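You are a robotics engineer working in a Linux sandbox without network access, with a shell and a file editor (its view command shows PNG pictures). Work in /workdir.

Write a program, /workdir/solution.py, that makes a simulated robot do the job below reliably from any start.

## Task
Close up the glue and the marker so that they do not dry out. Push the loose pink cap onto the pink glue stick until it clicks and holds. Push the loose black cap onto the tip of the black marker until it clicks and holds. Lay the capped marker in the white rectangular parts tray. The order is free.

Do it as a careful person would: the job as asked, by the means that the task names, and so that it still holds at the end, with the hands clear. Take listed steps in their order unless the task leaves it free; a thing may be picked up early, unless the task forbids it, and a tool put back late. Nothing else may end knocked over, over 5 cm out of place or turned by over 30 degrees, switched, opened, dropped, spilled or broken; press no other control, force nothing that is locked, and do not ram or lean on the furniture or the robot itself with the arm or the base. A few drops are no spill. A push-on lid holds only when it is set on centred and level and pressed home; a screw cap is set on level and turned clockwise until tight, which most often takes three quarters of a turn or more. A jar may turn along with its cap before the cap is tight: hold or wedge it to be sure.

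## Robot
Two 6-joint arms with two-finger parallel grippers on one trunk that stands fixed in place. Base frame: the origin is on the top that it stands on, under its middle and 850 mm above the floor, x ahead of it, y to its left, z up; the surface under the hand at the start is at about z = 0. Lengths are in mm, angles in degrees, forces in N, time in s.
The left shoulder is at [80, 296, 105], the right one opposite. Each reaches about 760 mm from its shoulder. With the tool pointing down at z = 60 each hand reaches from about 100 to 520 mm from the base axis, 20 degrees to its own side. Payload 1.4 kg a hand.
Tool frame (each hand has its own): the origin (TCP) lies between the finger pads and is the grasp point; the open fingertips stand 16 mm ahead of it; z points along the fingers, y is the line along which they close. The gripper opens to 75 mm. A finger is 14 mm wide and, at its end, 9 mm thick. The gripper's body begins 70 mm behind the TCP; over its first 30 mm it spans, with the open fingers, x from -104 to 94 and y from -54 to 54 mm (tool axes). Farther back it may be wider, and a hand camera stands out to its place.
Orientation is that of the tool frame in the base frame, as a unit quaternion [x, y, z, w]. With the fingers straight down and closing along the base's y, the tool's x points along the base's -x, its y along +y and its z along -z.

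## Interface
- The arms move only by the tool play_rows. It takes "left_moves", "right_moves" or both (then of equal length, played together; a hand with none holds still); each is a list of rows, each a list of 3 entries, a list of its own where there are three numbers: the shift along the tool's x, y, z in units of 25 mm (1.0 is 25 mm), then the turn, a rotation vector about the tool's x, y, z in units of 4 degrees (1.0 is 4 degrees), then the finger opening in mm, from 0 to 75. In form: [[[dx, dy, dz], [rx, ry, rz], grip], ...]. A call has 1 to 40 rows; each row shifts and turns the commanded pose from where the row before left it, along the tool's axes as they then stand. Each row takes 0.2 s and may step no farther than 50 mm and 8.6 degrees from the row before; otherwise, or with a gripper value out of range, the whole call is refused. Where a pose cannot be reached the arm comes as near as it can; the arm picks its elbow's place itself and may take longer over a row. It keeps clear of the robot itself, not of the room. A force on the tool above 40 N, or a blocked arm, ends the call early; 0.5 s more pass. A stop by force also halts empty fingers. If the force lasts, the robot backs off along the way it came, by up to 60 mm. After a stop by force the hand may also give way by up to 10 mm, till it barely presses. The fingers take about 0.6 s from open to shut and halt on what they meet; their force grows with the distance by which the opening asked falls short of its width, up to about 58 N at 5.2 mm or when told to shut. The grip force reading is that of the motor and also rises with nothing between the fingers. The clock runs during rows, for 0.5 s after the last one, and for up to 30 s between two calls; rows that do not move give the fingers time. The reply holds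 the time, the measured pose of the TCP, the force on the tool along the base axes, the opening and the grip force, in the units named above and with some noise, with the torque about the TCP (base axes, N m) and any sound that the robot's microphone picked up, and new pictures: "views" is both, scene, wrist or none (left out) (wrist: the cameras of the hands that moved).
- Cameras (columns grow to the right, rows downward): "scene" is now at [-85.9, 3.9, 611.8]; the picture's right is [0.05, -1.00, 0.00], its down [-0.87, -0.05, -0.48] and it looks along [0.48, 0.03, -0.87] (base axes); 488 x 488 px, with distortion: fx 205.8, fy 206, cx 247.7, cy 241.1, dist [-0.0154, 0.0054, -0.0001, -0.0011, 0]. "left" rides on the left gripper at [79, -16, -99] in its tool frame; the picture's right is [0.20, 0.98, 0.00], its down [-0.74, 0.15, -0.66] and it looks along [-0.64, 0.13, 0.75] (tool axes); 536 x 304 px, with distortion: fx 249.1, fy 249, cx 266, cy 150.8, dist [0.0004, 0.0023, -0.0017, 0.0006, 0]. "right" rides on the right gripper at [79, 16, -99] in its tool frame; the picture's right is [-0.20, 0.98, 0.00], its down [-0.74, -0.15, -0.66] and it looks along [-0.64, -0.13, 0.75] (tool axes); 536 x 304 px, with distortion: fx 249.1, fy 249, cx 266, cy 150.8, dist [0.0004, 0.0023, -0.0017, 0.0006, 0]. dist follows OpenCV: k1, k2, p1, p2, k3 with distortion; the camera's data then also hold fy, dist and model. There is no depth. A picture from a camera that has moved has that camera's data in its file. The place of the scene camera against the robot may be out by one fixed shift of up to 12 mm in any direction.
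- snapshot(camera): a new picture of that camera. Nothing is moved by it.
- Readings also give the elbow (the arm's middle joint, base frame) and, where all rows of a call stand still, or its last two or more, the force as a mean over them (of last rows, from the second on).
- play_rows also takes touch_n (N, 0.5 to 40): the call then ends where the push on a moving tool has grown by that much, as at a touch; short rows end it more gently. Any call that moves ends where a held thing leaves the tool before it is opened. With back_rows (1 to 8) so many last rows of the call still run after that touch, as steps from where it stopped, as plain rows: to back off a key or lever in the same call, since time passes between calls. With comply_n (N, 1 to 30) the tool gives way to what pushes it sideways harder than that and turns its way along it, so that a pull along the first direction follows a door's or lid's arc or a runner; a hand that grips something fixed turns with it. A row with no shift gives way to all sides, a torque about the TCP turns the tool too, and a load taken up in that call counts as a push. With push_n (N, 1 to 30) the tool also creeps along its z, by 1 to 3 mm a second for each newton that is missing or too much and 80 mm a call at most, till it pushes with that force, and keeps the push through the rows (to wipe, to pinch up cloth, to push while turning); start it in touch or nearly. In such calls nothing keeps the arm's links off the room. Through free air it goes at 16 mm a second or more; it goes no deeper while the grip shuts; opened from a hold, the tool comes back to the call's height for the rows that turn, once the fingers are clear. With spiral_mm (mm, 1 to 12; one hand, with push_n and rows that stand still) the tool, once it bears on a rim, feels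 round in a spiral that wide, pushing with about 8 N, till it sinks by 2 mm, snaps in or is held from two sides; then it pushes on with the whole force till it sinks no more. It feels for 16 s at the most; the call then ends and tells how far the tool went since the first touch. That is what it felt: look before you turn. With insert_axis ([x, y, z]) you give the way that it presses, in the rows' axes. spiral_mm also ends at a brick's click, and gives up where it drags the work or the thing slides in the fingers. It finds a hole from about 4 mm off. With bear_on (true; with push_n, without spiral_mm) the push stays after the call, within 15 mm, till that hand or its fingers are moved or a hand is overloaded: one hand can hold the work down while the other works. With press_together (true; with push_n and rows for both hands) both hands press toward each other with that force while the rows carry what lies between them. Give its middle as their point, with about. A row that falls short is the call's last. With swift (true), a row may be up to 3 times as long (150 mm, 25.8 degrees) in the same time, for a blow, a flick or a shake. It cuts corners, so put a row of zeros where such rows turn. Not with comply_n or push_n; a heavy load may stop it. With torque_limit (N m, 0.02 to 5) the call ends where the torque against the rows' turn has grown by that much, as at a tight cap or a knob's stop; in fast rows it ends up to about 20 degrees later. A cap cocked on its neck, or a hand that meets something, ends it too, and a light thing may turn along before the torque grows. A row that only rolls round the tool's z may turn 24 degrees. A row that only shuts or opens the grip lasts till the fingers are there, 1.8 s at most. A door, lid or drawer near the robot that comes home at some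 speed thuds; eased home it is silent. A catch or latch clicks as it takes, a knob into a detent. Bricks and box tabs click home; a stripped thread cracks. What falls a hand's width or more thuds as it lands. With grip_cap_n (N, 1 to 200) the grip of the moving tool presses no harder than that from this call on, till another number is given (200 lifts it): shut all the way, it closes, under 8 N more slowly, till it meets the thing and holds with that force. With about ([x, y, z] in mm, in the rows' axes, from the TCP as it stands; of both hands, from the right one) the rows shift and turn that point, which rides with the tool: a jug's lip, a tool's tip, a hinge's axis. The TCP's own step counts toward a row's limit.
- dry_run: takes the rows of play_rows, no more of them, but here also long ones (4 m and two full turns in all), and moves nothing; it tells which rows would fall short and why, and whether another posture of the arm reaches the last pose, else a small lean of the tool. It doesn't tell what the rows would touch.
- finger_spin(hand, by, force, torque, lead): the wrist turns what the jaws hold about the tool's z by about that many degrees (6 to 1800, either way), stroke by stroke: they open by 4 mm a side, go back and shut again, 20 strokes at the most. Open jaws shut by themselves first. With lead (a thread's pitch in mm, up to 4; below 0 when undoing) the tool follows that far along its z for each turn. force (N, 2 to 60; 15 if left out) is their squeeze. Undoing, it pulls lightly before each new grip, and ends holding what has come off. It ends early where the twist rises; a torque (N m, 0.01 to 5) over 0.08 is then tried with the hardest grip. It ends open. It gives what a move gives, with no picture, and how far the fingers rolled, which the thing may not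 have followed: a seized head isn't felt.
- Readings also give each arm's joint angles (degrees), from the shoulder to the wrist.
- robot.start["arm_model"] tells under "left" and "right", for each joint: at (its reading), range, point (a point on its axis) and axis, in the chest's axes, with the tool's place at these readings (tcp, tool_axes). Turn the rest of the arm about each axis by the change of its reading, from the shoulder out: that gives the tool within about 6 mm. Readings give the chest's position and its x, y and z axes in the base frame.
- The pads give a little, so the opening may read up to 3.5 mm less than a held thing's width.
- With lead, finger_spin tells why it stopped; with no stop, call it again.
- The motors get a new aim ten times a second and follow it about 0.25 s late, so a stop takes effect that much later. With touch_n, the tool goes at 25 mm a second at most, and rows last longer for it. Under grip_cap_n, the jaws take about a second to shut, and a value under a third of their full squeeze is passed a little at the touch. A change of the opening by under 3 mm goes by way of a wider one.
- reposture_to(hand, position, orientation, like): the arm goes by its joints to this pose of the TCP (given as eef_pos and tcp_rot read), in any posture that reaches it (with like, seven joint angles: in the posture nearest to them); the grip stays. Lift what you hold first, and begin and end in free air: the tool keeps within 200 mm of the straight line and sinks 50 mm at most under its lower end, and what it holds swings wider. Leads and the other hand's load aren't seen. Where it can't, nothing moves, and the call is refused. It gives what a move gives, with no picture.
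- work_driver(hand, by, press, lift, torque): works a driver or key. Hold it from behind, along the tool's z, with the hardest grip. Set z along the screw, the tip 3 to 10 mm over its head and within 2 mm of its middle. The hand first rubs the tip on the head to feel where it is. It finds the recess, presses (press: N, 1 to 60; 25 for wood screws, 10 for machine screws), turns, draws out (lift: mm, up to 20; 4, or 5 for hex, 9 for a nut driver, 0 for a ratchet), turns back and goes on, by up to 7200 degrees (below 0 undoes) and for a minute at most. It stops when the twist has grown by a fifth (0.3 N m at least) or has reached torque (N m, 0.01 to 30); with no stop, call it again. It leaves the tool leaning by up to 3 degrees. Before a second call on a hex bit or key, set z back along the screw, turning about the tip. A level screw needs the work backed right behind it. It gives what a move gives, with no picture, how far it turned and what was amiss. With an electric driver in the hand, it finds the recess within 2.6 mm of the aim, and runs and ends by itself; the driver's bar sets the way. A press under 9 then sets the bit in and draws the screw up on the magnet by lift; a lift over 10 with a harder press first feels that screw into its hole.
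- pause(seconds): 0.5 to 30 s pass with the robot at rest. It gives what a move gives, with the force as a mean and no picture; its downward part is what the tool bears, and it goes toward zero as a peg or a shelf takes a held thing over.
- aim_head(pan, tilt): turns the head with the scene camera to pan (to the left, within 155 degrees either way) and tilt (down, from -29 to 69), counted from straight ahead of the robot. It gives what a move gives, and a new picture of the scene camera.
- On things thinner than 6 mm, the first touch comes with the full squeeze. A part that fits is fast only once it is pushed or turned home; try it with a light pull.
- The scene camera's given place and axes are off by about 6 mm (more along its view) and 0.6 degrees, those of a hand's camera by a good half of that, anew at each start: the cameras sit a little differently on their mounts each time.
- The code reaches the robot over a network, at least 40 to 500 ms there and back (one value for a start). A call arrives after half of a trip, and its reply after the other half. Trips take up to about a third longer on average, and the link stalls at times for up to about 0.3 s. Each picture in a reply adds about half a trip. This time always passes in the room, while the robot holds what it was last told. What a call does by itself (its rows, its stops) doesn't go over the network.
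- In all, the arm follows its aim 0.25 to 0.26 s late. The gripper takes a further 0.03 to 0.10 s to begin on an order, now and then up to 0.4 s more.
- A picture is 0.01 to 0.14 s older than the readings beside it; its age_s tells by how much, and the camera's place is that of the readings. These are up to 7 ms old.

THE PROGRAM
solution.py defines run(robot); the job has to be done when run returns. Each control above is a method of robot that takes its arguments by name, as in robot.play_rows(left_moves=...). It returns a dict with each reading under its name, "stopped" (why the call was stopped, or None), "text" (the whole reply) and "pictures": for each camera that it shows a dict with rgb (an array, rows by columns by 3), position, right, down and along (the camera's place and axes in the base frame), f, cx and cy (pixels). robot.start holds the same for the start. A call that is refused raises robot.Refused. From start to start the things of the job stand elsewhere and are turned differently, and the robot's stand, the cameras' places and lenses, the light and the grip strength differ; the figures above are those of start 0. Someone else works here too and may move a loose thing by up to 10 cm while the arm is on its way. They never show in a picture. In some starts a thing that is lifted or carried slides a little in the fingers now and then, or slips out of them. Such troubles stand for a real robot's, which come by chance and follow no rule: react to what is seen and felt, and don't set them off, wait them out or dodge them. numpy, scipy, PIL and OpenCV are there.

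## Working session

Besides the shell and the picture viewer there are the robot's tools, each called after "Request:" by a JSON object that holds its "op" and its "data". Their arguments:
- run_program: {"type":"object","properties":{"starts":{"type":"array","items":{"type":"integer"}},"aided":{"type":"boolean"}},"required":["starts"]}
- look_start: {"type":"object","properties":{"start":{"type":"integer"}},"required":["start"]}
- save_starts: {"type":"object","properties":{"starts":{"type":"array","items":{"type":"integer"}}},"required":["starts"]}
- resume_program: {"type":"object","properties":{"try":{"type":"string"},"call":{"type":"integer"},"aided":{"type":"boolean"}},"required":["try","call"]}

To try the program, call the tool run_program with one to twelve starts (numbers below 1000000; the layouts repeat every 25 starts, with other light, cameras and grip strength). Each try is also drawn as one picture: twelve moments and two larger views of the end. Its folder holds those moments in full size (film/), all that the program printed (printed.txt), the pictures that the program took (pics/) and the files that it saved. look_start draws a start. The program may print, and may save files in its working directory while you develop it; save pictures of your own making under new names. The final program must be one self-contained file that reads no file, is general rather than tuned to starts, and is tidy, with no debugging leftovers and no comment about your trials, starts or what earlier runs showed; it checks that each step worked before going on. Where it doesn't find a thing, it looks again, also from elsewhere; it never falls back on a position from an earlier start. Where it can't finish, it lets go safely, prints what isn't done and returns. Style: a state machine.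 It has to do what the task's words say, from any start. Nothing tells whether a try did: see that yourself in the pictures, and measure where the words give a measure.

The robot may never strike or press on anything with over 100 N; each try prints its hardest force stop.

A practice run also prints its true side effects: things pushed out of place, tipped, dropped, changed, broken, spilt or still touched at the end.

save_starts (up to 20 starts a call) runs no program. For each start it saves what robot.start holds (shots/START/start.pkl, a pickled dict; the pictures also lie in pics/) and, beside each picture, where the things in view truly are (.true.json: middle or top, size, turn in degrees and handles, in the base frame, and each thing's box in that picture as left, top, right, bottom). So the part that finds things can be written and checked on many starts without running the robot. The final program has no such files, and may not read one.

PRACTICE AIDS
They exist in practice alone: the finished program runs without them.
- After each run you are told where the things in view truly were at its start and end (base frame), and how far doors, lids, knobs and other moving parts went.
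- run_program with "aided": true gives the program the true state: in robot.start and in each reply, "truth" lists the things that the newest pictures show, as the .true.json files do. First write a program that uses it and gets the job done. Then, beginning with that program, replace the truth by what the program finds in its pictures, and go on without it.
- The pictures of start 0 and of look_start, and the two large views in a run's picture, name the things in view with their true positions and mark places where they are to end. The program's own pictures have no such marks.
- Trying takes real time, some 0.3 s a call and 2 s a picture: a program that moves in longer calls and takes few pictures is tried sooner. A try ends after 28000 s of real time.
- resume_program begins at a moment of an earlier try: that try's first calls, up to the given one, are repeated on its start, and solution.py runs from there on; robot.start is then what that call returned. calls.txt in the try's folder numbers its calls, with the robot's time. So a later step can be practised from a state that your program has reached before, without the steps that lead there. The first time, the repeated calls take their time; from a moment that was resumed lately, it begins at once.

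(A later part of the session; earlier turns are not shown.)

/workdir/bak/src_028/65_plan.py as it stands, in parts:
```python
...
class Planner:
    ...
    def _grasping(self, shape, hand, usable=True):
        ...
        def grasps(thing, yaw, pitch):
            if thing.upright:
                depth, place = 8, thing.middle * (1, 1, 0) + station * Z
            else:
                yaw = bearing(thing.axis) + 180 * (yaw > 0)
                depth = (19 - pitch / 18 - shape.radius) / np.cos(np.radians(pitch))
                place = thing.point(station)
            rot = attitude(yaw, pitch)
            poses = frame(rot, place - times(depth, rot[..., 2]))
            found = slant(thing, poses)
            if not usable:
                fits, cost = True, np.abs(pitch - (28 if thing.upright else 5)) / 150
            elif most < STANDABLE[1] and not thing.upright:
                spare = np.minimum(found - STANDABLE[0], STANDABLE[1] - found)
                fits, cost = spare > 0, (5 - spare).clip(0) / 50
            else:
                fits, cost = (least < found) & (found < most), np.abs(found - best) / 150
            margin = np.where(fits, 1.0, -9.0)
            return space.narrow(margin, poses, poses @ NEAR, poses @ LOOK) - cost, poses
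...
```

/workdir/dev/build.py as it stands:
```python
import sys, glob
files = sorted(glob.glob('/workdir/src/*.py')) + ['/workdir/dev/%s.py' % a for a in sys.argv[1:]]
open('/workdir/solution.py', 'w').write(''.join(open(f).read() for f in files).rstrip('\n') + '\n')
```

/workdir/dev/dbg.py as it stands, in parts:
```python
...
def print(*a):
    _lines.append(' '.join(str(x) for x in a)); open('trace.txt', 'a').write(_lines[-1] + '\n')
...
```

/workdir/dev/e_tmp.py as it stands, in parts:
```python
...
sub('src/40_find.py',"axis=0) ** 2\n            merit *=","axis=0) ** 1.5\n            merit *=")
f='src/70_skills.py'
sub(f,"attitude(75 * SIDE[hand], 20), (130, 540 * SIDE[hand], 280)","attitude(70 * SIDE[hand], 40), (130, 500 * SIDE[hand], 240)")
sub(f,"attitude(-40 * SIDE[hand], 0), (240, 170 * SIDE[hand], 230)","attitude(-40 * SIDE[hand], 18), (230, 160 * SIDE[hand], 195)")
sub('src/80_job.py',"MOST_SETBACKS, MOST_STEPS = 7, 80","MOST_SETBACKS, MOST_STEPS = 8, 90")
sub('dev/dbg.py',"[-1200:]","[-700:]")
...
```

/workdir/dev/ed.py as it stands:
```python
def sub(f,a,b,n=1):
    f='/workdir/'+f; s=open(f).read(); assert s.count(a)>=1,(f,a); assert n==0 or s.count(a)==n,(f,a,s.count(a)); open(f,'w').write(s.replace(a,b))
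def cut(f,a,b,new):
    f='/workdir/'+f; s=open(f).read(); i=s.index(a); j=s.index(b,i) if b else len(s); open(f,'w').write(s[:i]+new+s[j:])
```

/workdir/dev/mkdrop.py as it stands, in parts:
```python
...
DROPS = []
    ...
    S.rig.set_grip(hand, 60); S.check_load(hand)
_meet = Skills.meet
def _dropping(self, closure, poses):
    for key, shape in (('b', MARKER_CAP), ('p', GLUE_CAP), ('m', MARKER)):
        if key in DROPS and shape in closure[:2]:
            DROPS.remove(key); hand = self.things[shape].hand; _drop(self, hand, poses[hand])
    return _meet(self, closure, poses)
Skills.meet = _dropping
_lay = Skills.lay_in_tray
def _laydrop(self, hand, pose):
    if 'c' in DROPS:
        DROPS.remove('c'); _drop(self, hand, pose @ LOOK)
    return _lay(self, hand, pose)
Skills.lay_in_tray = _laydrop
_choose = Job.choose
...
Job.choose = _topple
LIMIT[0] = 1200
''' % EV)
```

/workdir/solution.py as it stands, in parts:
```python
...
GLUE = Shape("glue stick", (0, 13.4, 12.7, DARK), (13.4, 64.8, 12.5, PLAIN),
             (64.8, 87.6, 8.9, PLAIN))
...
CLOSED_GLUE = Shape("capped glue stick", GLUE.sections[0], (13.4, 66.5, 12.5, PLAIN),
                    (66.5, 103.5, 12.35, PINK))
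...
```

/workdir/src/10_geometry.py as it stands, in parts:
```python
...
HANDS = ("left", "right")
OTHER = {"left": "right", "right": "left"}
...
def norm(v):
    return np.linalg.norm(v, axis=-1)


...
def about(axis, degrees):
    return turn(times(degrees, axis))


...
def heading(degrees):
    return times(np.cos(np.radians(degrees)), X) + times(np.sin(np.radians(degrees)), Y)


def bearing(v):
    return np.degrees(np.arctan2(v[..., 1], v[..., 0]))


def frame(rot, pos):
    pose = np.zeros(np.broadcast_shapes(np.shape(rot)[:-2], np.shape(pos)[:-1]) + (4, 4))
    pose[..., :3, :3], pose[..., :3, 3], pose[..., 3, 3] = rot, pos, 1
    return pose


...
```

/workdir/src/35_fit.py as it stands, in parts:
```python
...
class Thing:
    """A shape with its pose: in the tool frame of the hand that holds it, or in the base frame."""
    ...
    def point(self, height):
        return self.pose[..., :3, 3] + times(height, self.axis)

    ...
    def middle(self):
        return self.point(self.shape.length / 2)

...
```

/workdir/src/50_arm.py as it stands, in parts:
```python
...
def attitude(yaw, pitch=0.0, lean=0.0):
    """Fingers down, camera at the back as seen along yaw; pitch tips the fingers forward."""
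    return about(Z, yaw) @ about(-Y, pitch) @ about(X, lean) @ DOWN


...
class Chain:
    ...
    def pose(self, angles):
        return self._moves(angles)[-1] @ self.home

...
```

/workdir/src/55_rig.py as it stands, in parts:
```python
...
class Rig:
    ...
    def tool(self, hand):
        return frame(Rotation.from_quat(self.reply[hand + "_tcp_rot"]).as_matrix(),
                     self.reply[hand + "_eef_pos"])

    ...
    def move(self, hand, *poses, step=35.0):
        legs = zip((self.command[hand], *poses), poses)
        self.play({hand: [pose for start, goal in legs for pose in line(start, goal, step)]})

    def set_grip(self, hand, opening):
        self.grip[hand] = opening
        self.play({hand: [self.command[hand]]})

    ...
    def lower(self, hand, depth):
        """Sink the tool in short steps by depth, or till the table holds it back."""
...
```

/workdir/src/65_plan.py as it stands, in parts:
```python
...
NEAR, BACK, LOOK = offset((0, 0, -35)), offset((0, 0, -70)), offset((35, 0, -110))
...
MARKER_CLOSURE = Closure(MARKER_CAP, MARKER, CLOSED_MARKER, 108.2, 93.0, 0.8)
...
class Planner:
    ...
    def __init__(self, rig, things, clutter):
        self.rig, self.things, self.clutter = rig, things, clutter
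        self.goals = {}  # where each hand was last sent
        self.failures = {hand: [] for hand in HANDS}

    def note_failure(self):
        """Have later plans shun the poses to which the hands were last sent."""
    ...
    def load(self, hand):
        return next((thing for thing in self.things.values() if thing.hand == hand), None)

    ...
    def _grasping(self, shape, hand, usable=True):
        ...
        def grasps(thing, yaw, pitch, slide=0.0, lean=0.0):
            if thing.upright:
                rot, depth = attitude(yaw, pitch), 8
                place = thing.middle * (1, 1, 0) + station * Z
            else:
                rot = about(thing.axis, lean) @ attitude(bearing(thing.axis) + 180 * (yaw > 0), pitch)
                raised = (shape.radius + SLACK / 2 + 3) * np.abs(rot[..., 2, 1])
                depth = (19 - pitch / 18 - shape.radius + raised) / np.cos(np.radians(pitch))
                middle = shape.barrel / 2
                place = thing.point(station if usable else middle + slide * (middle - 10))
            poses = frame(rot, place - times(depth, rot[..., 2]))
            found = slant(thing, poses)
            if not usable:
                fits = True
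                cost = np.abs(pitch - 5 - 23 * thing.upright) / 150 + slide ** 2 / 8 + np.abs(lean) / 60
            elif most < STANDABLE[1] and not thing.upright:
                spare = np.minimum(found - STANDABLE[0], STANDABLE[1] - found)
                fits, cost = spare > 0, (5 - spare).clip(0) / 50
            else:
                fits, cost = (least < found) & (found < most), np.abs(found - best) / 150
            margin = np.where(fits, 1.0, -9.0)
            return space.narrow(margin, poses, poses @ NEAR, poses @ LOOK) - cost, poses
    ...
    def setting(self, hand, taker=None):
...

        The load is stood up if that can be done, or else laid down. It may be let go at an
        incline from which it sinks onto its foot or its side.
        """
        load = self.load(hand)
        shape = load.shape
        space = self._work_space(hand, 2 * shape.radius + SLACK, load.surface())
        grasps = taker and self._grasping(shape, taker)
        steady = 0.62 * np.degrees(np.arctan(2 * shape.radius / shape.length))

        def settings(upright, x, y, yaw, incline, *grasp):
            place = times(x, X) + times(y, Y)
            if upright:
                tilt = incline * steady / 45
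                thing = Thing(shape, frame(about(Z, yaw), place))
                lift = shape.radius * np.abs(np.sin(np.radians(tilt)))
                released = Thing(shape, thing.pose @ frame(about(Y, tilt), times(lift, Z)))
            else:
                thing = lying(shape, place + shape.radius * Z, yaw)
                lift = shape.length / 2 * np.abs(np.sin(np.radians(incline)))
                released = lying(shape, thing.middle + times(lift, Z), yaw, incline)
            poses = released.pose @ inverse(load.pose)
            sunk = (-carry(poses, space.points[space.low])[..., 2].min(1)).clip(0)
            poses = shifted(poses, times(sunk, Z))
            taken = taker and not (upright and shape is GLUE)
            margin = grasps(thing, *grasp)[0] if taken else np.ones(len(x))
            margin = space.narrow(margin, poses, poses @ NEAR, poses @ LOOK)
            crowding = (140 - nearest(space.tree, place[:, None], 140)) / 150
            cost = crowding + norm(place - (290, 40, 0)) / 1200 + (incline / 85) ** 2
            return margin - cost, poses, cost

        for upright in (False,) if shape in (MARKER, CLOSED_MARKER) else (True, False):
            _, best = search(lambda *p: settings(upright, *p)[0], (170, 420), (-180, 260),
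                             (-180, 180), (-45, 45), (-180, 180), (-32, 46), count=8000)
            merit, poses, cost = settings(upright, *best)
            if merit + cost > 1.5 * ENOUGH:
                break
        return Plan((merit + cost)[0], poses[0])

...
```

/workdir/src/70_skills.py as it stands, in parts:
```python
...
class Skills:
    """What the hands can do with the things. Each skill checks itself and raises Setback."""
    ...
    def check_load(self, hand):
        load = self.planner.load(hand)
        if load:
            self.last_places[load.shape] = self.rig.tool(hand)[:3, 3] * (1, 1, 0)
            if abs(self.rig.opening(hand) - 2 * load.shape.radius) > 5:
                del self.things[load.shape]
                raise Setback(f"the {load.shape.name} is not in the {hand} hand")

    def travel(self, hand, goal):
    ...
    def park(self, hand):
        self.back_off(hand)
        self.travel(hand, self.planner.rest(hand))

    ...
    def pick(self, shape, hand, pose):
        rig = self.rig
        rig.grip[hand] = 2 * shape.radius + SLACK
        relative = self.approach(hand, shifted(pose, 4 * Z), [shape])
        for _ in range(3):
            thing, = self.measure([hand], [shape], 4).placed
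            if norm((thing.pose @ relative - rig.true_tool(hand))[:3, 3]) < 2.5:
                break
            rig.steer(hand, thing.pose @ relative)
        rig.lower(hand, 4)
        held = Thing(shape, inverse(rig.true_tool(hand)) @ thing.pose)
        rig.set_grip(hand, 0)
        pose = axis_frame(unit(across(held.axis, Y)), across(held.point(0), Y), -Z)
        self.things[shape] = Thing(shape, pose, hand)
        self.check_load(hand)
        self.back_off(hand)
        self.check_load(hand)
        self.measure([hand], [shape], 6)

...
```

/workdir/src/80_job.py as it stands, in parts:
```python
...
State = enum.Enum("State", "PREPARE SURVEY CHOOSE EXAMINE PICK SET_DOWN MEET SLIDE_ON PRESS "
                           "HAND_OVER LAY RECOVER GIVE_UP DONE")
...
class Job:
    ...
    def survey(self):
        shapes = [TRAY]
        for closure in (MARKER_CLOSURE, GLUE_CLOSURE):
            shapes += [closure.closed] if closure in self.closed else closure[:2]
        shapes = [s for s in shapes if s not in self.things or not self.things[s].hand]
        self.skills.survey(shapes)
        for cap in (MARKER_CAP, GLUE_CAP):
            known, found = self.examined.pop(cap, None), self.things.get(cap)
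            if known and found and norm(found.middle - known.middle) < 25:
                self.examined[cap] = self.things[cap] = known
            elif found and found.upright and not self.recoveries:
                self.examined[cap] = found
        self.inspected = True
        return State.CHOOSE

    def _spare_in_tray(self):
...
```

```bash
cd /workdir/dev; cat > /tmp/e.py <<'E'
from ed import *
sub('src/65_plan.py', """                rot = about(thing.axis, lean) @ attitude(bearing(thing.axis) + 180 * (yaw > 0), pitch)
""", """                yaw = bearing(thing.axis) + 180 * (yaw > 0)
                rot = about(thing.axis, lean) @ attitude(yaw, pitch)
""")
sub('src/65_plan.py', """                fits = True
                cost = np.abs(pitch - 5 - 23 * thing.upright) / 150 + slide ** 2 / 8 + np.abs(lean) / 60
""", """                fits, cost = True, np.abs(pitch - (28 if thing.upright else 5)) / 150
                cost += slide ** 2 / 8 + np.abs(lean) / 60
""")
sub('src/70_skills.py', """        rig.lower(hand, 4)
        held = Thing(""", """        rig.lower(hand, 4)
        if abs(pose[2, 1]) > 0.08:  # a leaning hand gets deeper once its lower finger has come in
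            rig.set_grip(hand, 2 * shape.radius + 7)
            rig.lower(hand, 4)
        held = Thing(""")
sub('src/65_plan.py', """        self.failures = {hand: [] for hand in HANDS}
""", """        self.failures = {hand: [] for hand in HANDS}
        self.homes = {}  # where the things that have a place of their own are set down
""")
sub('src/65_plan.py', """        steady = 0.62 * np.degrees(np.arctan(2 * shape.radius / shape.length))
""", """        steady = 0.62 * np.degrees(np.arctan(2 * shape.radius / shape.length))
        home, leash = (self.homes[shape], 100) if shape in self.homes else ((290, 40, 0), 1200)
""")
sub('src/65_plan.py', "norm(place - (290, 40, 0)) / 1200", "norm(place - home) / leash")
sub('src/65_plan.py', "(170, 420), (-180, 260),", "(150, 420), (-250, 260),")
sub('src/80_job.py', """        self.inspected = True
        return State.CHOOSE
""", """        if GLUE in self.things and self.things[GLUE].upright and not self.things[GLUE].hand:
            self.planner.homes[CLOSED_GLUE] = self.things[GLUE].point(0)
        self.inspected = True
        return State.CHOOSE
""")
E
PYTHONPATH=. python /tmp/e.py; awk 'length>100{print FILENAME": "FNR}' ../src/*.py
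python - <<'E'
s=open('mkdrop.py').read()
s=s.replace('''    return _meet(self, closure, poses)
''','''    if 'n' in DROPS and closure is MARKER_CLOSURE:
        DROPS.remove('n'); y = Y0[0] + 168
        _put(self, 'left', frame(attitude(0, 3, 0), (420, y - 60, 130)), frame(about(X, 20) @ attitude(0, 3), (430, y, 30)))
    return _meet(self, closure, poses)
''')
s=s.replace('''_meet = Skills.meet
''','''Y0 = []
_pick = Skills.pick
def _pk(self, shape, hand, pose):
    Y0.append(self.things[shape].middle[1]); return _pick(self, shape, hand, pose)
Skills.pick = _pk
def _put(S, hand, over, pose):
    S.park(OTHER[hand]); S.travel(hand, over); S.rig.move(hand, pose @ NEAR, pose, step=15); S.ways_out[hand] = [pose @ NEAR, over]
    print('forced put', S.rig.tool(hand)[:3, 3].round()); S.rig.set_grip(hand, 30); S.check_load(hand)
_meet = Skills.meet
''')
s=s.replace('''    return _lay(self, hand, pose)
''','''    if 's' in DROPS:
        DROPS.remove('s'); p = self.things[GLUE].point(0) + 55 * heading(40) + 30 * heading(130)
        _put(self, hand, frame(attitude(40, 3), p + 150 * Z), frame(attitude(40, 3), p + 42 * Z))
    return _lay(self, hand, pose)
''')
open('mkdrop.py','w').write(s)
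E
python - <<'E'
from tools import *
print(about(X,20)@attitude(0,3)@Z)
for k in range(52,65):
    T={x['name']:x for x in json.load(open(f'/workdir/shots/{k}/pics/000_scene.true.json'))['things']}; print(k,T['glue stick']['centre'],T['marker']['centre'][1],T.get('piece tray',{}).get('top'))
E
```

```text
[ 0.05  0.34 -0.94]
52 [291.0, 39.0, 44.0] 129.0 [497.0, 194.0, 4.0]
53 [282.0, -82.0, 44.0] 79.0 [541.0, 150.0, 4.0]
54 [159.0, 36.0, 44.0] 129.0 [556.0, 65.0, 6.0]
55 [182.0, -41.0, 44.0] 79.0 [435.0, 108.0, 6.0]
56 [303.0, -30.0, 44.0] 129.0 [554.0, 145.0, 4.0]
57 [201.0, 16.0, 44.0] 129.0 [577.0, 163.0, 4.0]
58 [309.0, 33.0, 44.0] 179.0 [441.0, 264.0, 6.0]
59 [320.0, 62.0, 44.0] 179.0 [506.0, 122.0, 4.0]
60 [162.0, -138.0, 44.0] 129.0 [572.0, 100.0, 6.0]
61 [157.0, -8.0, 44.0] 79.0 [557.0, 88.0, 6.0]
62 [315.0, -115.0, 44.0] 129.0 [506.0, 93.0, 4.0]
63 [283.0, -2.0, 44.0] 129.0 [567.0, 112.0, 6.0]
64 [217.0, -98.0, 44.0] 79.0 [570.0, 72.0, 6.0]
```

```bash
cd /workdir/dev; sed -i 's/LIMIT\[0\] = 1200/LIMIT[0] = 1400/' mkdrop.py; python mkdrop.py 52:n 53:s 55:t 56:p 57:b 60:c; python build.py dbg drop; python -c "import ast;ast.parse(open('/workdir/solution.py').read())"; python -m pyflakes ../solution.py 2>/dev/null | head
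```

```text
(no output)
```

Request:
{"op": "run_program", "data": {"starts": [52,53,54,55,56,57,58,59,60], "aided": true}}

```text
start 52: the program ran to its end; ended at 1402 s after 507 calls; force stops 0; side effects: marker/cap is still touched; picture: runs/030_start52/film.png
truly, at the start (base frame, mm): glue stick middle [291.0, 39.0, 44.0], turned 74.0 degrees; marker middle [290.0, 129.0, 8.0], turned 0.0 degrees; piece tray top [497.0, 194.0, 4.0], turned -6.0 degrees; marker cap middle [320.0, 191.0, 18.0], turned -90.0 degrees; coffee spoon middle [445.0, 343.0, 93.0], turned -111.0 degrees; suction tool middle [525.0, -358.0, 60.0], turned -152.0 degrees; puzzle tray middle [497.0, 194.0, 6.0], turned -6.0 degrees; cup lid middle [457.0, 390.0, 120.0], turned -100.0 degrees; stepped puzzle piece middle [411.0, -162.0, 3.0], turned -174.0 degrees; lid stopper middle [438.0, 398.0, 132.0], turned to 0.0 degrees (shut 0.0, open 80.0); cup middle [452.0, 382.0, 76.0], turned -100.0 degrees; cup pallet middle [250.0, -355.0, 25.0], turned -90.0 degrees; puzzle tile middle [435.0, -109.0, 3.0], turned -84.0 degrees; lid stopper middle [555.0, 379.0, 132.0], turned to 0.0 degrees (shut 0.0, open 80.0); glue cap middle [270.0, -140.0, 19.0], turned -90.0 degrees; coffee spoon middle [596.0, 352.0, 93.0], turned -67.0 degrees
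truly, at the end (base frame, mm): glue stick middle [291.0, 39.0, 44.0], turned 74.0 degrees; marker middle [448.0, 292.0, 8.0], turned 95.0 degrees; piece tray top [497.0, 194.0, 4.0], turned -6.0 degrees; marker cap middle [237.0, 150.0, 30.0], turned 29.0 degrees; lid stopper middle [436.0, 397.0, 132.0], turned to 0.0 degrees (shut 0.0, open 80.0); coffee spoon middle [452.0, 340.0, 93.0], turned 82.0 degrees; cup lid middle [455.0, 393.0, 120.0], turned -89.0 degrees; cup middle [452.0, 384.0, 76.0], turned -89.0 degrees; puzzle tray middle [497.0, 194.0, 6.0], turned -6.0 degrees; coffee spoon middle [417.0, 527.0, 93.0], turned 140.0 degrees; glue cap middle [270.0, -140.0, 19.0], turned -90.0 degrees; cup lid middle [451.0, 495.0, 120.0], turned 141.0 degrees; lid stopper middle [460.0, 513.0, 132.0], turned to 0.0 degrees (shut 0.0, open 80.0); cup middle [447.0, 503.0, 76.0], turned 141.0 degrees; lid stopper middle [555.0, 380.0, 132.0], turned to 0.0 degrees (shut 0.0, open 80.0); cup pallet middle [511.0, 445.0, 26.0], turned -90.0 degrees
truly, parts that move: lid stopper turns from 0 (shut) to 80 (open) degrees: 0 at the start, 0 to 0 on the way, 0 at the end; lid stopper turns from 0 (shut) to 80 (open) degrees: 0 at the start, 0 to 0 on the way, 0 at the end; lid stopper turns from 0 (shut) to 80 (open) degrees: 0 at the start, 0 to 0 on the way, 0 at the end; lid stopper turns from 0 (shut) to 80 (open) degrees: 0 at the start, 0 to 0 on the way, 0 at the end; lid stopper turns from 0 (shut) to 80 (open) degrees: 0 at the start, 0 to 0 on the way, 0 at the end; lid stopper turns from 0 (shut) to 80 (open) degrees: 0 at the start, 0 to 0 on the way, 0 at the end; lid stopper turns from 0 (shut) to 80 (open) degrees: 0 at the start, 0 to 0 on the way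, 0 at the end; lid stopper turns from 0 (shut) to 80 (open) degrees: 0 at the start, 0 to 0 on the way, 0 at the end
events ['n'] | forced put [430. 288.  30.] | MEET: the marker is not in the left hand | PICK: the marker is not in the left hand | end TIME

start 53: the program ran to its end; ended at 356 s after 166 calls; force stops 0; side effects: none; picture: runs/030_start53/film.png
truly, at the start (base frame, mm): glue stick middle [282.0, -82.0, 44.0], turned 154.0 degrees; marker middle [290.0, 79.0, 8.0], turned 0.0 degrees; piece tray top [541.0, 150.0, 4.0], turned 26.0 degrees; coffee spoon middle [445.0, 293.0, 93.0], turned -111.0 degrees; cup lid middle [457.0, 340.0, 120.0], turned -100.0 degrees; lid stopper middle [438.0, 348.0, 132.0], turned to 0.0 degrees (shut 0.0, open 80.0); cup middle [452.0, 332.0, 76.0], turned -100.0 degrees; stepped puzzle piece middle [411.0, -212.0, 3.0], turned -174.0 degrees; marker cap middle [320.0, 141.0, 18.0], turned -90.0 degrees; suction tool middle [525.0, -408.0, 60.0], turned -152.0 degrees; puzzle tile middle [435.0, -159.0, 3.0], turned -84.0 degrees; glue cap middle [270.0, -190.0, 19.0], turned -90.0 degrees; lid stopper middle [555.0, 329.0, 132.0], turned to 0.0 degrees (shut 0.0, open 80.0); cup pallet middle [250.0, -405.0, 25.0], turned -90.0 degrees; puzzle tray middle [541.0, 150.0, 6.0], turned 26.0 degrees; cup lid middle [570.0, 343.0, 120.0], turned -54.0 degrees
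truly, at the end (base frame, mm): glue stick middle [282.0, -82.0, 44.0], turned 154.0 degrees; marker middle [544.0, 156.0, 12.0], turned 148.0 degrees; piece tray top [542.0, 150.0, 4.0], turned 26.0 degrees; cup pallet middle [250.0, -405.0, 25.0], turned -90.0 degrees; lid stopper middle [438.0, 348.0, 132.0], turned to 0.0 degrees (shut 0.0, open 80.0); coffee spoon middle [445.0, 293.0, 93.0], turned -111.0 degrees; cup lid middle [457.0, 340.0, 120.0], turned -100.0 degrees; cup middle [452.0, 332.0, 76.0], turned -100.0 degrees; cup lid middle [451.0, 444.0, 120.0], turned 141.0 degrees; glue cap middle [282.0, -82.0, 85.0], turned -55.0 degrees; lid stopper middle [460.0, 463.0, 132.0], turned to 0.0 degrees (shut 0.0, open 80.0); cup middle [446.0, 452.0, 76.0], turned 141.0 degrees; stepped puzzle piece middle [411.0, -212.0, 3.0], turned -174.0 degrees; puzzle tile middle [435.0, -159.0, 3.0], turned -84.0 degrees; L-shaped puzzle piece middle [399.0, -114.0, 3.0], turned -172.0 degrees; suction tool middle [525.0, -408.0, 60.0], turned -152.0 degrees
truly, parts that move: lid stopper turns from 0 (shut) to 80 (open) degrees: 0 at the start, 0 to 0 on the way, 0 at the end; lid stopper turns from 0 (shut) to 80 (open) degrees: 0 at the start, 0 to 0 on the way, 0 at the end; lid stopper turns from 0 (shut) to 80 (open) degrees: 0 at the start, 0 to 0 on the way, 0 at the end; lid stopper turns from 0 (shut) to 80 (open) degrees: 0 at the start, 0 to 0 on the way, 0 at the end
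events ['s'] | LAY: a move ended early (out of reach) | end DONE t355

start 54: the program ran to its end; ended at 311 s after 173 calls; force stops 0; side effects: none; picture: runs/030_start54/film.png
truly, at the start (base frame, mm): glue stick middle [159.0, 36.0, 44.0], turned -120.0 degrees; marker middle [290.0, 129.0, 8.0], turned 0.0 degrees; piece tray top [556.0, 65.0, 6.0], turned -156.0 degrees; coffee spoon middle [445.0, 343.0, 93.0], turned -111.0 degrees; marker cap middle [320.0, 191.0, 18.0], turned -90.0 degrees; suction tool middle [525.0, -358.0, 60.0], turned -152.0 degrees; cup lid middle [457.0, 390.0, 120.0], turned -100.0 degrees; lid stopper middle [438.0, 398.0, 132.0], turned to 0.0 degrees (shut 0.0, open 80.0); stepped puzzle piece middle [411.0, -162.0, 3.0], turned -174.0 degrees; cup middle [452.0, 382.0, 76.0], turned -100.0 degrees; cup pallet middle [250.0, -355.0, 25.0], turned -90.0 degrees; lid stopper middle [555.0, 379.0, 132.0], turned to 0.0 degrees (shut 0.0, open 80.0); puzzle tile middle [435.0, -109.0, 3.0], turned -84.0 degrees; glue cap middle [270.0, -140.0, 19.0], turned -90.0 degrees; coffee spoon middle [596.0, 352.0, 93.0], turned -67.0 degrees; cup lid middle [570.0, 393.0, 120.0], turned -54.0 degrees
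truly, at the end (base frame, mm): glue stick middle [158.0, 35.0, 44.0], turned -120.0 degrees; marker middle [565.0, 67.0, 14.0], turned 141.0 degrees; piece tray top [554.0, 66.0, 6.0], turned -155.0 degrees; cup pallet middle [250.0, -355.0, 25.0], turned -90.0 degrees; coffee spoon middle [445.0, 343.0, 93.0], turned -111.0 degrees; lid stopper middle [438.0, 398.0, 132.0], turned to 0.0 degrees (shut 0.0, open 80.0); cup lid middle [457.0, 390.0, 120.0], turned -100.0 degrees; cup middle [452.0, 382.0, 76.0], turned -100.0 degrees; cup lid middle [451.0, 494.0, 120.0], turned 141.0 degrees; lid stopper middle [460.0, 513.0, 132.0], turned to 0.0 degrees (shut 0.0, open 80.0); stepped puzzle piece middle [411.0, -162.0, 3.0], turned -174.0 degrees; glue cap middle [158.0, 35.0, 85.0], turned -46.0 degrees; suction tool middle [525.0, -358.0, 60.0], turned -152.0 degrees; lid stopper middle [555.0, 379.0, 132.0], turned to 0.0 degrees (shut 0.0, open 80.0); cup pallet middle [510.0, 444.0, 26.0], turned -90.0 degrees; puzzle tile middle [435.0, -109.0, 3.0], turned -84.0 degrees
truly, parts that move: lid stopper turns from 0 (shut) to 80 (open) degrees: 0 at the start, 0 to 0 on the way, 0 at the end; lid stopper turns from 0 (shut) to 80 (open) degrees: 0 at the start, 0 to 0 on the way, 0 at the end; lid stopper turns from 0 (shut) to 80 (open) degrees: 0 at the start, 0 to 0 on the way, 0 at the end; lid stopper turns from 0 (shut) to 80 (open) degrees: 0 at the start, 0 to 0 on the way, 0 at the end
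events [] | end DONE t310

start 55: the program ran to its end; ended at 654 s after 317 calls; force stops 0; side effects: none; picture: runs/030_start55/film.png
truly, at the start (base frame, mm): glue stick middle [182.0, -41.0, 44.0], turned -88.0 degrees; marker middle [290.0, 79.0, 8.0], turned 0.0 degrees; piece tray top [435.0, 108.0, 6.0], turned -142.0 degrees; cup lid middle [457.0, 340.0, 120.0], turned -100.0 degrees; lid stopper middle [438.0, 348.0, 132.0], turned to 0.0 degrees (shut 0.0, open 80.0); cup middle [452.0, 332.0, 76.0], turned -100.0 degrees; stepped puzzle piece middle [411.0, -212.0, 3.0], turned -174.0 degrees; marker cap middle [320.0, 141.0, 18.0], turned -90.0 degrees; puzzle tray middle [435.0, 108.0, 8.0], turned -142.0 degrees; suction tool middle [525.0, -408.0, 60.0], turned -152.0 degrees; puzzle tile middle [435.0, -159.0, 3.0], turned -84.0 degrees; lid stopper middle [555.0, 329.0, 132.0], turned to 0.0 degrees (shut 0.0, open 80.0); glue cap middle [270.0, -190.0, 19.0], turned -90.0 degrees; cup pallet middle [250.0, -405.0, 25.0], turned -90.0 degrees; cup lid middle [570.0, 343.0, 120.0], turned -54.0 degrees; cup middle [573.0, 334.0, 76.0], turned -54.0 degrees
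truly, at the end (base frame, mm): glue stick middle [186.0, 5.0, 44.0], turned -89.0 degrees; marker middle [427.0, 104.0, 14.0], turned 158.0 degrees; piece tray top [432.0, 111.0, 6.0], turned -142.0 degrees; cup pallet middle [250.0, -405.0, 25.0], turned -90.0 degrees; lid stopper middle [438.0, 348.0, 132.0], turned to 0.0 degrees (shut 0.0, open 80.0); coffee spoon middle [445.0, 293.0, 93.0], turned -111.0 degrees; cup lid middle [457.0, 340.0, 120.0], turned -100.0 degrees; cup middle [452.0, 332.0, 76.0], turned -100.0 degrees; cup lid middle [451.0, 444.0, 120.0], turned 141.0 degrees; lid stopper middle [460.0, 463.0, 132.0], turned to 0.0 degrees (shut 0.0, open 80.0); cup middle [446.0, 452.0, 76.0], turned 141.0 degrees; stepped puzzle piece middle [411.0, -212.0, 3.0], turned -174.0 degrees; marker cap middle [446.0, 152.0, 13.0], turned -23.0 degrees; cup pallet middle [510.0, 394.0, 26.0], turned -90.0 degrees; puzzle tile middle [435.0, -159.0, 3.0], turned -84.0 degrees; glue cap middle [186.0, 5.0, 85.0], turned -67.0 degrees
truly, parts that move: lid stopper turns from 0 (shut) to 80 (open) degrees: 0 at the start, 0 to 0 on the way, 0 at the end; lid stopper turns from 0 (shut) to 80 (open) degrees: 0 at the start, 0 to 0 on the way, 0 at the end; lid stopper turns from 0 (shut) to 80 (open) degrees: 0 at the start, 0 to 0 on the way, 0 at the end; lid stopper turns from 0 (shut) to 80 (open) degrees: 0 at the start, 0 to 0 on the way, 0 at the end
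events ['t'] | forced topple | PICK: the marker is not where it was expected | SLIDE_ON: the hands are in each other's way | SLIDE_ON: the hands are in each other's way | end DONE t653

start 56: the program ran to its end; ended at 600 s after 305 calls; force stops 0; side effects: none; picture: runs/030_start56/film.png
truly, at the start (base frame, mm): glue stick middle [303.0, -30.0, 44.0], turned -14.0 degrees; marker middle [290.0, 129.0, 8.0], turned 0.0 degrees; piece tray top [554.0, 145.0, 4.0], turned -100.0 degrees; coffee spoon middle [445.0, 343.0, 93.0], turned -111.0 degrees; marker cap middle [320.0, 191.0, 18.0], turned -90.0 degrees; suction tool middle [525.0, -358.0, 60.0], turned -152.0 degrees; cup lid middle [457.0, 390.0, 120.0], turned -100.0 degrees; stepped puzzle piece middle [411.0, -162.0, 3.0], turned -174.0 degrees; lid stopper middle [438.0, 398.0, 132.0], turned to 0.0 degrees (shut 0.0, open 80.0); cup middle [452.0, 382.0, 76.0], turned -100.0 degrees; cup pallet middle [250.0, -355.0, 25.0], turned -90.0 degrees; puzzle tray middle [554.0, 145.0, 6.0], turned -100.0 degrees; puzzle tile middle [435.0, -109.0, 3.0], turned -84.0 degrees; lid stopper middle [555.0, 379.0, 132.0], turned to 0.0 degrees (shut 0.0, open 80.0); glue cap middle [270.0, -140.0, 19.0], turned -90.0 degrees; coffee spoon middle [596.0, 352.0, 93.0], turned -67.0 degrees
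truly, at the end (base frame, mm): glue stick middle [302.0, -29.0, 44.0], turned -14.0 degrees; marker middle [555.0, 135.0, 12.0], turned 21.0 degrees; piece tray top [551.0, 145.0, 4.0], turned -100.0 degrees; cup pallet middle [250.0, -355.0, 25.0], turned -90.0 degrees; lid stopper middle [438.0, 398.0, 132.0], turned to 0.0 degrees (shut 0.0, open 80.0); coffee spoon middle [445.0, 343.0, 93.0], turned -111.0 degrees; cup lid middle [457.0, 390.0, 120.0], turned -100.0 degrees; cup middle [452.0, 382.0, 76.0], turned -100.0 degrees; cup lid middle [451.0, 494.0, 120.0], turned 141.0 degrees; stepped puzzle piece middle [411.0, -162.0, 3.0], turned -174.0 degrees; lid stopper middle [460.0, 513.0, 132.0], turned to 0.0 degrees (shut 0.0, open 80.0); glue cap middle [302.0, -29.0, 85.0], turned 74.0 degrees; suction tool middle [525.0, -358.0, 60.0], turned -152.0 degrees; lid stopper middle [555.0, 379.0, 132.0], turned to 0.0 degrees (shut 0.0, open 80.0); puzzle tile middle [435.0, -109.0, 3.0], turned -84.0 degrees; cup pallet middle [510.0, 444.0, 26.0], turned -90.0 degrees
truly, parts that move: lid stopper turns from 0 (shut) to 80 (open) degrees: 0 at the start, 0 to 0 on the way, 0 at the end; lid stopper turns from 0 (shut) to 80 (open) degrees: 0 at the start, 0 to 0 on the way, 0 at the end; lid stopper turns from 0 (shut) to 80 (open) degrees: 0 at the start, 0 to 0 on the way, 0 at the end; lid stopper turns from 0 (shut) to 80 (open) degrees: 0 at the start, 0 to 0 on the way, 0 at the end
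events ['p'] | forced drop [263. -62. 148.] | MEET: the pink cap is not in the right hand | end DONE t599

start 57: the program ran to its end; ended at 1088 s after 288 calls; force stops 0; side effects: none; picture: runs/030_start57/film.png
truly, at the start (base frame, mm): glue stick middle [201.0, 16.0, 44.0], turned -45.0 degrees; marker middle [290.0, 129.0, 8.0], turned 0.0 degrees; piece tray top [577.0, 163.0, 4.0], turned -173.0 degrees; coffee spoon middle [445.0, 343.0, 93.0], turned -111.0 degrees; marker cap middle [320.0, 191.0, 18.0], turned -90.0 degrees; suction tool middle [525.0, -358.0, 60.0], turned -152.0 degrees; cup lid middle [457.0, 390.0, 120.0], turned -100.0 degrees; stepped puzzle piece middle [411.0, -162.0, 3.0], turned -174.0 degrees; lid stopper middle [438.0, 398.0, 132.0], turned to 0.0 degrees (shut 0.0, open 80.0); cup pallet middle [250.0, -355.0, 25.0], turned -90.0 degrees; cup middle [452.0, 382.0, 76.0], turned -100.0 degrees; puzzle tile middle [435.0, -109.0, 3.0], turned -84.0 degrees; glue cap middle [270.0, -140.0, 19.0], turned -90.0 degrees; lid stopper middle [555.0, 379.0, 132.0], turned to 0.0 degrees (shut 0.0, open 80.0); puzzle tray middle [577.0, 163.0, 6.0], turned -173.0 degrees; coffee spoon middle [596.0, 352.0, 93.0], turned -67.0 degrees
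truly, at the end (base frame, mm): glue stick middle [201.0, 17.0, 44.0], turned -45.0 degrees; marker middle [292.0, 181.0, 8.0], turned -124.0 degrees; piece tray top [577.0, 163.0, 4.0], turned -173.0 degrees; glue cap middle [201.0, 17.0, 85.0], turned -4.0 degrees; marker cap middle [154.0, 275.0, 7.0], turned -161.0 degrees; cup pallet middle [250.0, -355.0, 25.0], turned -90.0 degrees; stepped puzzle piece middle [411.0, -162.0, 3.0], turned -174.0 degrees; L-shaped puzzle piece middle [399.0, -64.0, 3.0], turned -172.0 degrees; puzzle tile middle [435.0, -109.0, 3.0], turned -84.0 degrees; coffee spoon middle [445.0, 343.0, 93.0], turned -111.0 degrees; lid stopper middle [438.0, 398.0, 132.0], turned to 0.0 degrees (shut 0.0, open 80.0); cup lid middle [457.0, 390.0, 120.0], turned -100.0 degrees; cup middle [452.0, 382.0, 76.0], turned -100.0 degrees; suction tool middle [525.0, -358.0, 60.0], turned -152.0 degrees; puzzle tray middle [577.0, 163.0, 6.0], turned -173.0 degrees; puzzle bar middle [588.0, -146.0, 3.0], turned -176.0 degrees
truly, parts that move: lid stopper turns from 0 (shut) to 80 (open) degrees: 0 at the start, 0 to 0 on the way, 0 at the end; lid stopper turns from 0 (shut) to 80 (open) degrees: 0 at the start, 0 to 0 on the way, 0 at the end; lid stopper turns from 0 (shut) to 80 (open) degrees: 0 at the start, 0 to 0 on the way, 0 at the end; lid stopper turns from 0 (shut) to 80 (open) degrees: 0 at the start, 0 to 0 on the way, 0 at the end
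from cl | RECOVER: a move ended early (stopped in row 9 | RECOVER: the marker is not in the left hand | CHOOSE: the black cap is nowhere to be seen | CHOOSE: the black cap is nowhere to be seen | CHOOSE: the black cap is nowhere to be seen | CHOOSE: the black cap is nowhere to be seen | Not done: the black cap is not on the marker. | Not done: the capped marker was not seen to l | end FAILED t1071

start 58: the program ran to its end; ended at 561 s after 389 calls; force stops 0; side effects: none; picture: runs/030_start58/film.png
truly, at the start (base frame, mm): glue stick middle [309.0, 33.0, 44.0], turned 144.0 degrees; marker middle [290.0, 179.0, 8.0], turned 0.0 degrees; piece tray top [441.0, 264.0, 6.0], turned 117.0 degrees; coffee spoon middle [445.0, 393.0, 93.0], turned -111.0 degrees; puzzle tray middle [441.0, 264.0, 8.0], turned 117.0 degrees; suction tool middle [525.0, -308.0, 60.0], turned -152.0 degrees; marker cap middle [320.0, 241.0, 18.0], turned -90.0 degrees; cup lid middle [457.0, 440.0, 120.0], turned -100.0 degrees; lid stopper middle [438.0, 448.0, 132.0], turned to 0.0 degrees (shut 0.0, open 80.0); cup middle [452.0, 432.0, 76.0], turned -100.0 degrees; cup pallet middle [250.0, -305.0, 25.0], turned -90.0 degrees; lid stopper middle [555.0, 429.0, 132.0], turned to 0.0 degrees (shut 0.0, open 80.0); cup lid middle [570.0, 443.0, 120.0], turned -54.0 degrees; stepped puzzle piece middle [411.0, -112.0, 3.0], turned -174.0 degrees; coffee spoon middle [596.0, 402.0, 93.0], turned -67.0 degrees; cup middle [573.0, 434.0, 76.0], turned -54.0 degrees
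truly, at the end (base frame, mm): glue stick middle [309.0, 34.0, 44.0], turned 144.0 degrees; marker middle [447.0, 247.0, 13.0], turned 56.0 degrees; piece tray top [438.0, 259.0, 6.0], turned 117.0 degrees; cup pallet middle [250.0, -305.0, 25.0], turned -90.0 degrees; coffee spoon middle [445.0, 393.0, 93.0], turned -111.0 degrees; marker cap middle [405.0, 278.0, 16.0], turned -129.0 degrees; cup lid middle [457.0, 440.0, 120.0], turned -100.0 degrees; cup middle [452.0, 432.0, 76.0], turned -100.0 degrees; puzzle tray middle [438.0, 259.0, 8.0], turned 117.0 degrees; suction tool middle [525.0, -308.0, 60.0], turned -152.0 degrees; glue cap middle [309.0, 34.0, 85.0], turned -45.0 degrees; cup lid middle [451.0, 544.0, 120.0], turned 141.0 degrees; stepped puzzle piece middle [411.0, -112.0, 3.0], turned -174.0 degrees; lid stopper middle [460.0, 563.0, 132.0], turned to 0.0 degrees (shut 0.0, open 80.0); lid stopper middle [555.0, 429.0, 132.0], turned to 0.0 degrees (shut 0.0, open 80.0); cup pallet middle [510.0, 494.0, 26.0], turned -90.0 degrees
truly, parts that move: lid stopper turns from 0 (shut) to 80 (open) degrees: 0 at the start, 0 to 0 on the way, 0 at the end; lid stopper turns from 0 (shut) to 80 (open) degrees: 0 at the start, 0 to 0 on the way, 0 at the end; lid stopper turns from 0 (shut) to 80 (open) degrees: 0 at the start, 0 to 0 on the way, 0 at the end; lid stopper turns from 0 (shut) to 80 (open) degrees: 0 at the start, 0 to 0 on the way, 0 at the end
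events [] | PRESS: a move ended early (stopped in row 4 ( | end DONE t560

start 59: the program ran to its end; ended at 982 s after 231 calls; force stops 0; side effects: none; picture: runs/030_start59/film.png
truly, at the start (base frame, mm): glue stick middle [320.0, 62.0, 44.0], turned -97.0 degrees; marker middle [290.0, 179.0, 8.0], turned 0.0 degrees; piece tray top [506.0, 122.0, 4.0], turned 168.0 degrees; coffee spoon middle [445.0, 393.0, 93.0], turned -111.0 degrees; marker cap middle [320.0, 241.0, 18.0], turned -90.0 degrees; suction tool middle [525.0, -308.0, 60.0], turned -152.0 degrees; cup lid middle [457.0, 440.0, 120.0], turned -100.0 degrees; lid stopper middle [438.0, 448.0, 132.0], turned to 0.0 degrees (shut 0.0, open 80.0); cup middle [452.0, 432.0, 76.0], turned -100.0 degrees; cup pallet middle [250.0, -305.0, 25.0], turned -90.0 degrees; lid stopper middle [555.0, 429.0, 132.0], turned to 0.0 degrees (shut 0.0, open 80.0); cup lid middle [570.0, 443.0, 120.0], turned -54.0 degrees; stepped puzzle piece middle [411.0, -112.0, 3.0], turned -174.0 degrees; cup middle [573.0, 434.0, 76.0], turned -54.0 degrees; puzzle tray middle [506.0, 122.0, 6.0], turned 168.0 degrees; cup pallet middle [510.0, 494.0, 26.0], turned -90.0 degrees
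truly, at the end (base frame, mm): glue stick middle [319.0, 63.0, 44.0], turned -96.0 degrees; marker middle [183.0, 26.0, 8.0], turned -7.0 degrees; piece tray top [506.0, 122.0, 4.0], turned 168.0 degrees; glue cap middle [319.0, 63.0, 85.0], turned -3.0 degrees; marker cap middle [320.0, 241.0, 18.0], turned -90.0 degrees; cup pallet middle [250.0, -305.0, 25.0], turned -90.0 degrees; stepped puzzle piece middle [411.0, -112.0, 3.0], turned -174.0 degrees; L-shaped puzzle piece middle [399.0, -14.0, 3.0], turned -172.0 degrees; puzzle tile middle [435.0, -59.0, 3.0], turned -84.0 degrees; coffee spoon middle [445.0, 393.0, 93.0], turned -111.0 degrees; puzzle tray middle [506.0, 122.0, 6.0], turned 168.0 degrees; suction tool middle [525.0, -308.0, 60.0], turned -152.0 degrees; lid stopper middle [438.0, 448.0, 132.0], turned to 0.0 degrees (shut 0.0, open 80.0); cup lid middle [457.0, 440.0, 120.0], turned -100.0 degrees; cup middle [452.0, 432.0, 76.0], turned -100.0 degrees; puzzle bar middle [588.0, -96.0, 3.0], turned -176.0 degrees
truly, parts that move: lid stopper turns from 0 (shut) to 80 (open) degrees: 0 at the start, 0 to 0 on the way, 0 at the end; lid stopper turns from 0 (shut) to 80 (open) degrees: 0 at the start, 0 to 0 on the way, 0 at the end; lid stopper turns from 0 (shut) to 80 (open) degrees: 0 at the start, 0 to 0 on the way, 0 at the end; lid stopper turns from 0 (shut) to 80 (open) degrees: 0 at the start, 0 to 0 on the way, 0 at the end
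rom cl | EXAMINE: the black cap cannot be seen from cl | EXAMINE: the black cap cannot be seen from cl | CHOOSE: the black cap is nowhere to be seen | CHOOSE: the black cap is nowhere to be seen | CHOOSE: the black cap is nowhere to be seen | CHOOSE: the black cap is nowhere to be seen | Not done: the black cap is not on the marker. | Not done: the capped marker was not seen to l | end FAILED t965

start 60: the program ran to its end; ended at 1414 s after 537 calls; force stops 0; side effects: none; picture: runs/030_start60/film.png
truly, at the start (base frame, mm): glue stick middle [162.0, -138.0, 44.0], turned 10.0 degrees; marker middle [290.0, 129.0, 8.0], turned 0.0 degrees; piece tray top [572.0, 100.0, 6.0], turned 20.0 degrees; coffee spoon middle [445.0, 343.0, 93.0], turned -111.0 degrees; lid stopper middle [438.0, 398.0, 132.0], turned to 0.0 degrees (shut 0.0, open 80.0); cup lid middle [457.0, 390.0, 120.0], turned -100.0 degrees; cup middle [452.0, 382.0, 76.0], turned -100.0 degrees; suction tool middle [525.0, -358.0, 60.0], turned -152.0 degrees; lid stopper middle [555.0, 379.0, 132.0], turned to 0.0 degrees (shut 0.0, open 80.0); marker cap middle [320.0, 191.0, 18.0], turned -90.0 degrees; stepped puzzle piece middle [411.0, -162.0, 3.0], turned -174.0 degrees; cup pallet middle [250.0, -355.0, 25.0], turned -90.0 degrees; cup lid middle [570.0, 393.0, 120.0], turned -54.0 degrees; cup middle [573.0, 384.0, 76.0], turned -54.0 degrees; cup lid middle [451.0, 494.0, 120.0], turned 141.0 degrees; coffee spoon middle [596.0, 352.0, 93.0], turned -67.0 degrees
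truly, at the end (base frame, mm): glue stick middle [159.0, -138.0, 44.0], turned 10.0 degrees; marker middle [574.0, 98.0, 14.0], turned -80.0 degrees; piece tray top [572.0, 100.0, 6.0], turned 20.0 degrees; glue cap middle [159.0, -138.0, 85.0], turned -149.0 degrees; cup pallet middle [251.0, -352.0, 25.0], turned -90.0 degrees; stepped puzzle piece middle [411.0, -162.0, 3.0], turned -174.0 degrees; L-shaped puzzle piece middle [399.0, -64.0, 3.0], turned -172.0 degrees; puzzle tile middle [435.0, -109.0, 3.0], turned -84.0 degrees; coffee spoon middle [445.0, 343.0, 93.0], turned -111.0 degrees; lid stopper middle [438.0, 398.0, 132.0], turned to 0.0 degrees (shut 0.0, open 80.0); cup lid middle [457.0, 390.0, 120.0], turned -100.0 degrees; marker cap middle [523.0, 105.0, 13.0], turned -96.0 degrees; cup middle [452.0, 382.0, 76.0], turned -100.0 degrees; suction tool middle [525.0, -358.0, 60.0], turned -152.0 degrees; puzzle tray middle [572.0, 100.0, 8.0], turned 20.0 degrees; lid stopper middle [555.0, 379.0, 132.0], turned to 0.0 degrees (shut 0.0, open 80.0)
truly, parts that move: lid stopper turns from 0 (shut) to 80 (open) degrees: 0 at the start, 0 to 0 on the way, 0 at the end; lid stopper turns from 0 (shut) to 80 (open) degrees: 0 at the start, 0 to 0 on the way, 0 at the end; lid stopper turns from 0 (shut) to 80 (open) degrees: 0 at the start, 0 to 0 on the way, 0 at the end; lid stopper turns from 0 (shut) to 80 (open) degrees: 0 at the start, 0 to 0 on the way, 0 at the end
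events ['c'] | PICK: the marker is not where it was expected | forced drop [432.  76. 106.] | LAY: the capped marker is not in the left han | PICK: a move ended early (stopped in row 8 (r | RECOVER: the pink cap is not in the right han | SLIDE_ON: the hands are in each other's way | MEET: the left hand has no free way | end DONE t1396
```

```bash
cd /workdir/dev; python tr.py 030 59 | cut -c1-900 | head -14; echo; python tr.py 030 58 | cut -c1-420; echo;  python tr.py 030 55 | cut -c1-330
```

```text
 | events []
PREPARE <s pc1.00(267,-92) bc0.97(318,243) gs0.86(315,62) mk0.83(284,178 ax0.0,1.0)> | plan 0.9 mk l s99 | plan 0.87 bc r s36
PICK #3 | plan 0.63 bc r s46
PICK | !! a move ended early (out of reach) #7 RECOVER <s>
EXAMINE | !! bc cannot be seen from close by RECOVER <s>
EXAMINE | !! bc cannot be seen from close by RECOVER <s bc0.81(318,242 ax0.8,0.5)>
EXAMINE | !! bc cannot be seen from close by RECOVER <s bc0.70(318,243)>
EXAMINE | !! bc cannot be seen from close by RECOVER <s bc0.66(318,242 ax0.8,0.5)>
EXAMINE | !! bc cannot be seen from close by RECOVER <s bc0.54(318,243)> <s>
EXAMINE | !! bc cannot be seen from close by RECOVER <s bc0.51(318,242 ax0.8,0.5)> <s>
EXAMINE | !! bc cannot be seen from close by RECOVER <s bc0.39(316,242)> <s> <s> <s> <l> <r>
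EXAMINE | !! bc cannot be seen from close by RECOVER <s bc0.36(318,242 ax0.8,0.5)> <s> <s> <s> <l> <r>
EXAMINE | !! bc cannot be seen from close by RECOVER <s> <s> <s> <s> <l> <r>
SET_DOWN | plan 0.94 [178. 35. 23.] tilt 89.0 s98 RECOVER <s mk0.96(176,24 ax0.1,1.0)> <s> <s> <s> <l> <r> | !! bc is nowhere to be seen RECOVER <s> <s> <s> <s> <l> <r> | !! bc is nowhere to be seen RECOVER <s> <s> <s> <s> <l> <r> | !! bc is nowhere to be seen RECOVER <s> <s> <s> <s> <l> <r> | !! bc is nowhere to be seen

 | events []
PREPARE <s pc0.96(258,-91) bc0.88(308,241) gs0.86(294,33) mk0.72(275,178 ax-0.0,1.0)> | plan 0.9 mk l s98 | plan 0.86 bc r s38
PICK #3 | plan 0.74 bc r s45
PICK #9
MEET | plan 0.51 [([248.,197.,88.]),([300.,108.,132.])] [46,98] #16 SLIDE_ON #25 PRESS | ! 209.1 row 4 (left hand): the arm was blocked (arm near the other arm); the com | !! a move ended early (row 4 (left hand): the arm was blocked (arm near the othe RECOVER <s>
MEET | plan 0.61 [([210.,161.,135.]),([149.,87.,198.])] [47,99] #28 SLIDE_ON #64 PRESS | ! 421.6 [snap] #65
LAY | plan 0.93 [410. 271. 23.] | spare -0.0 #68 | plan 1.0 pc r s27
PICK #73
MEET | plan 1.0 [([211.,102.,143.]),([292.,31.,163.])] [29] #74 SLIDE_ON #79 PRESS | ! 544.7 [snap] #80 RECOVER <s CG1.02(297,33) CM0.82(429,248 ax-0.8,0.6)> | end DONE t560

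 | events [t]
PREPARE <s pc0.97(288,-196) bc0.96(338,138) mk0.81(305,73 ax-0.0,1.0) gs0.80(196,-45)> | forced topple RECOVER <s gs0.76(199,0)> | plan 0.93 mk l s94 | plan 0.75 bc r s36
PICK | !! mk is not where it was expected #6 RECOVER <s mk0.77(284,123 ax0.4,0.9)> | plan 0.4 mk l s79 | plan 0.75 bc r s36
PICK #10 | plan 1.0 bc r s29
PICK #15
MEET | plan 1.0 [([252.,219.,88.]),([271.,129.,165.])] [31,80] #19 SLIDE_ON #35 PRESS | ! 216.2 [snap] #37
LAY | plan 0.93 [447. 113. 26.] | spare 7.6 #43 | plan 1.0 pc r s26
PICK #48
MEET | plan 1.0 [([123.,90.,133.]),([196.,-2.,163.])] [29] #49 SLIDE_ON | !! the hands are in each others way #57 RECOVER <s CM0.94(450,106 ax0.4,0.9)>
MEET | plan 0.99 [([ 59.,40.,111.]),([199.,-3.,164.])] [29] #59 SLIDE_ON | !! the hands are in each others way #64 RECOVER <s>
MEET | plan 0.88 [([184.,122.,147.]),([195.,-0.,164.])] [30]
SET_DOWN | plan 1.0 [243. 181. 33.] tilt 2.0 s29 RECOVER <s pc1.11(260,184)>
EXAMINE | hollow 74 37 0.93 #74 | plan 1.0 pc r s27
PICK #79
MEET | plan 0.88 [([204.,136.,121.]),([195.,0.,164.])] [29] #82 SLIDE_ON #87 PRESS | ! 634.5 [snap] #88 RECOVER <s CG1.01(203,1)> | end DONE t653
```

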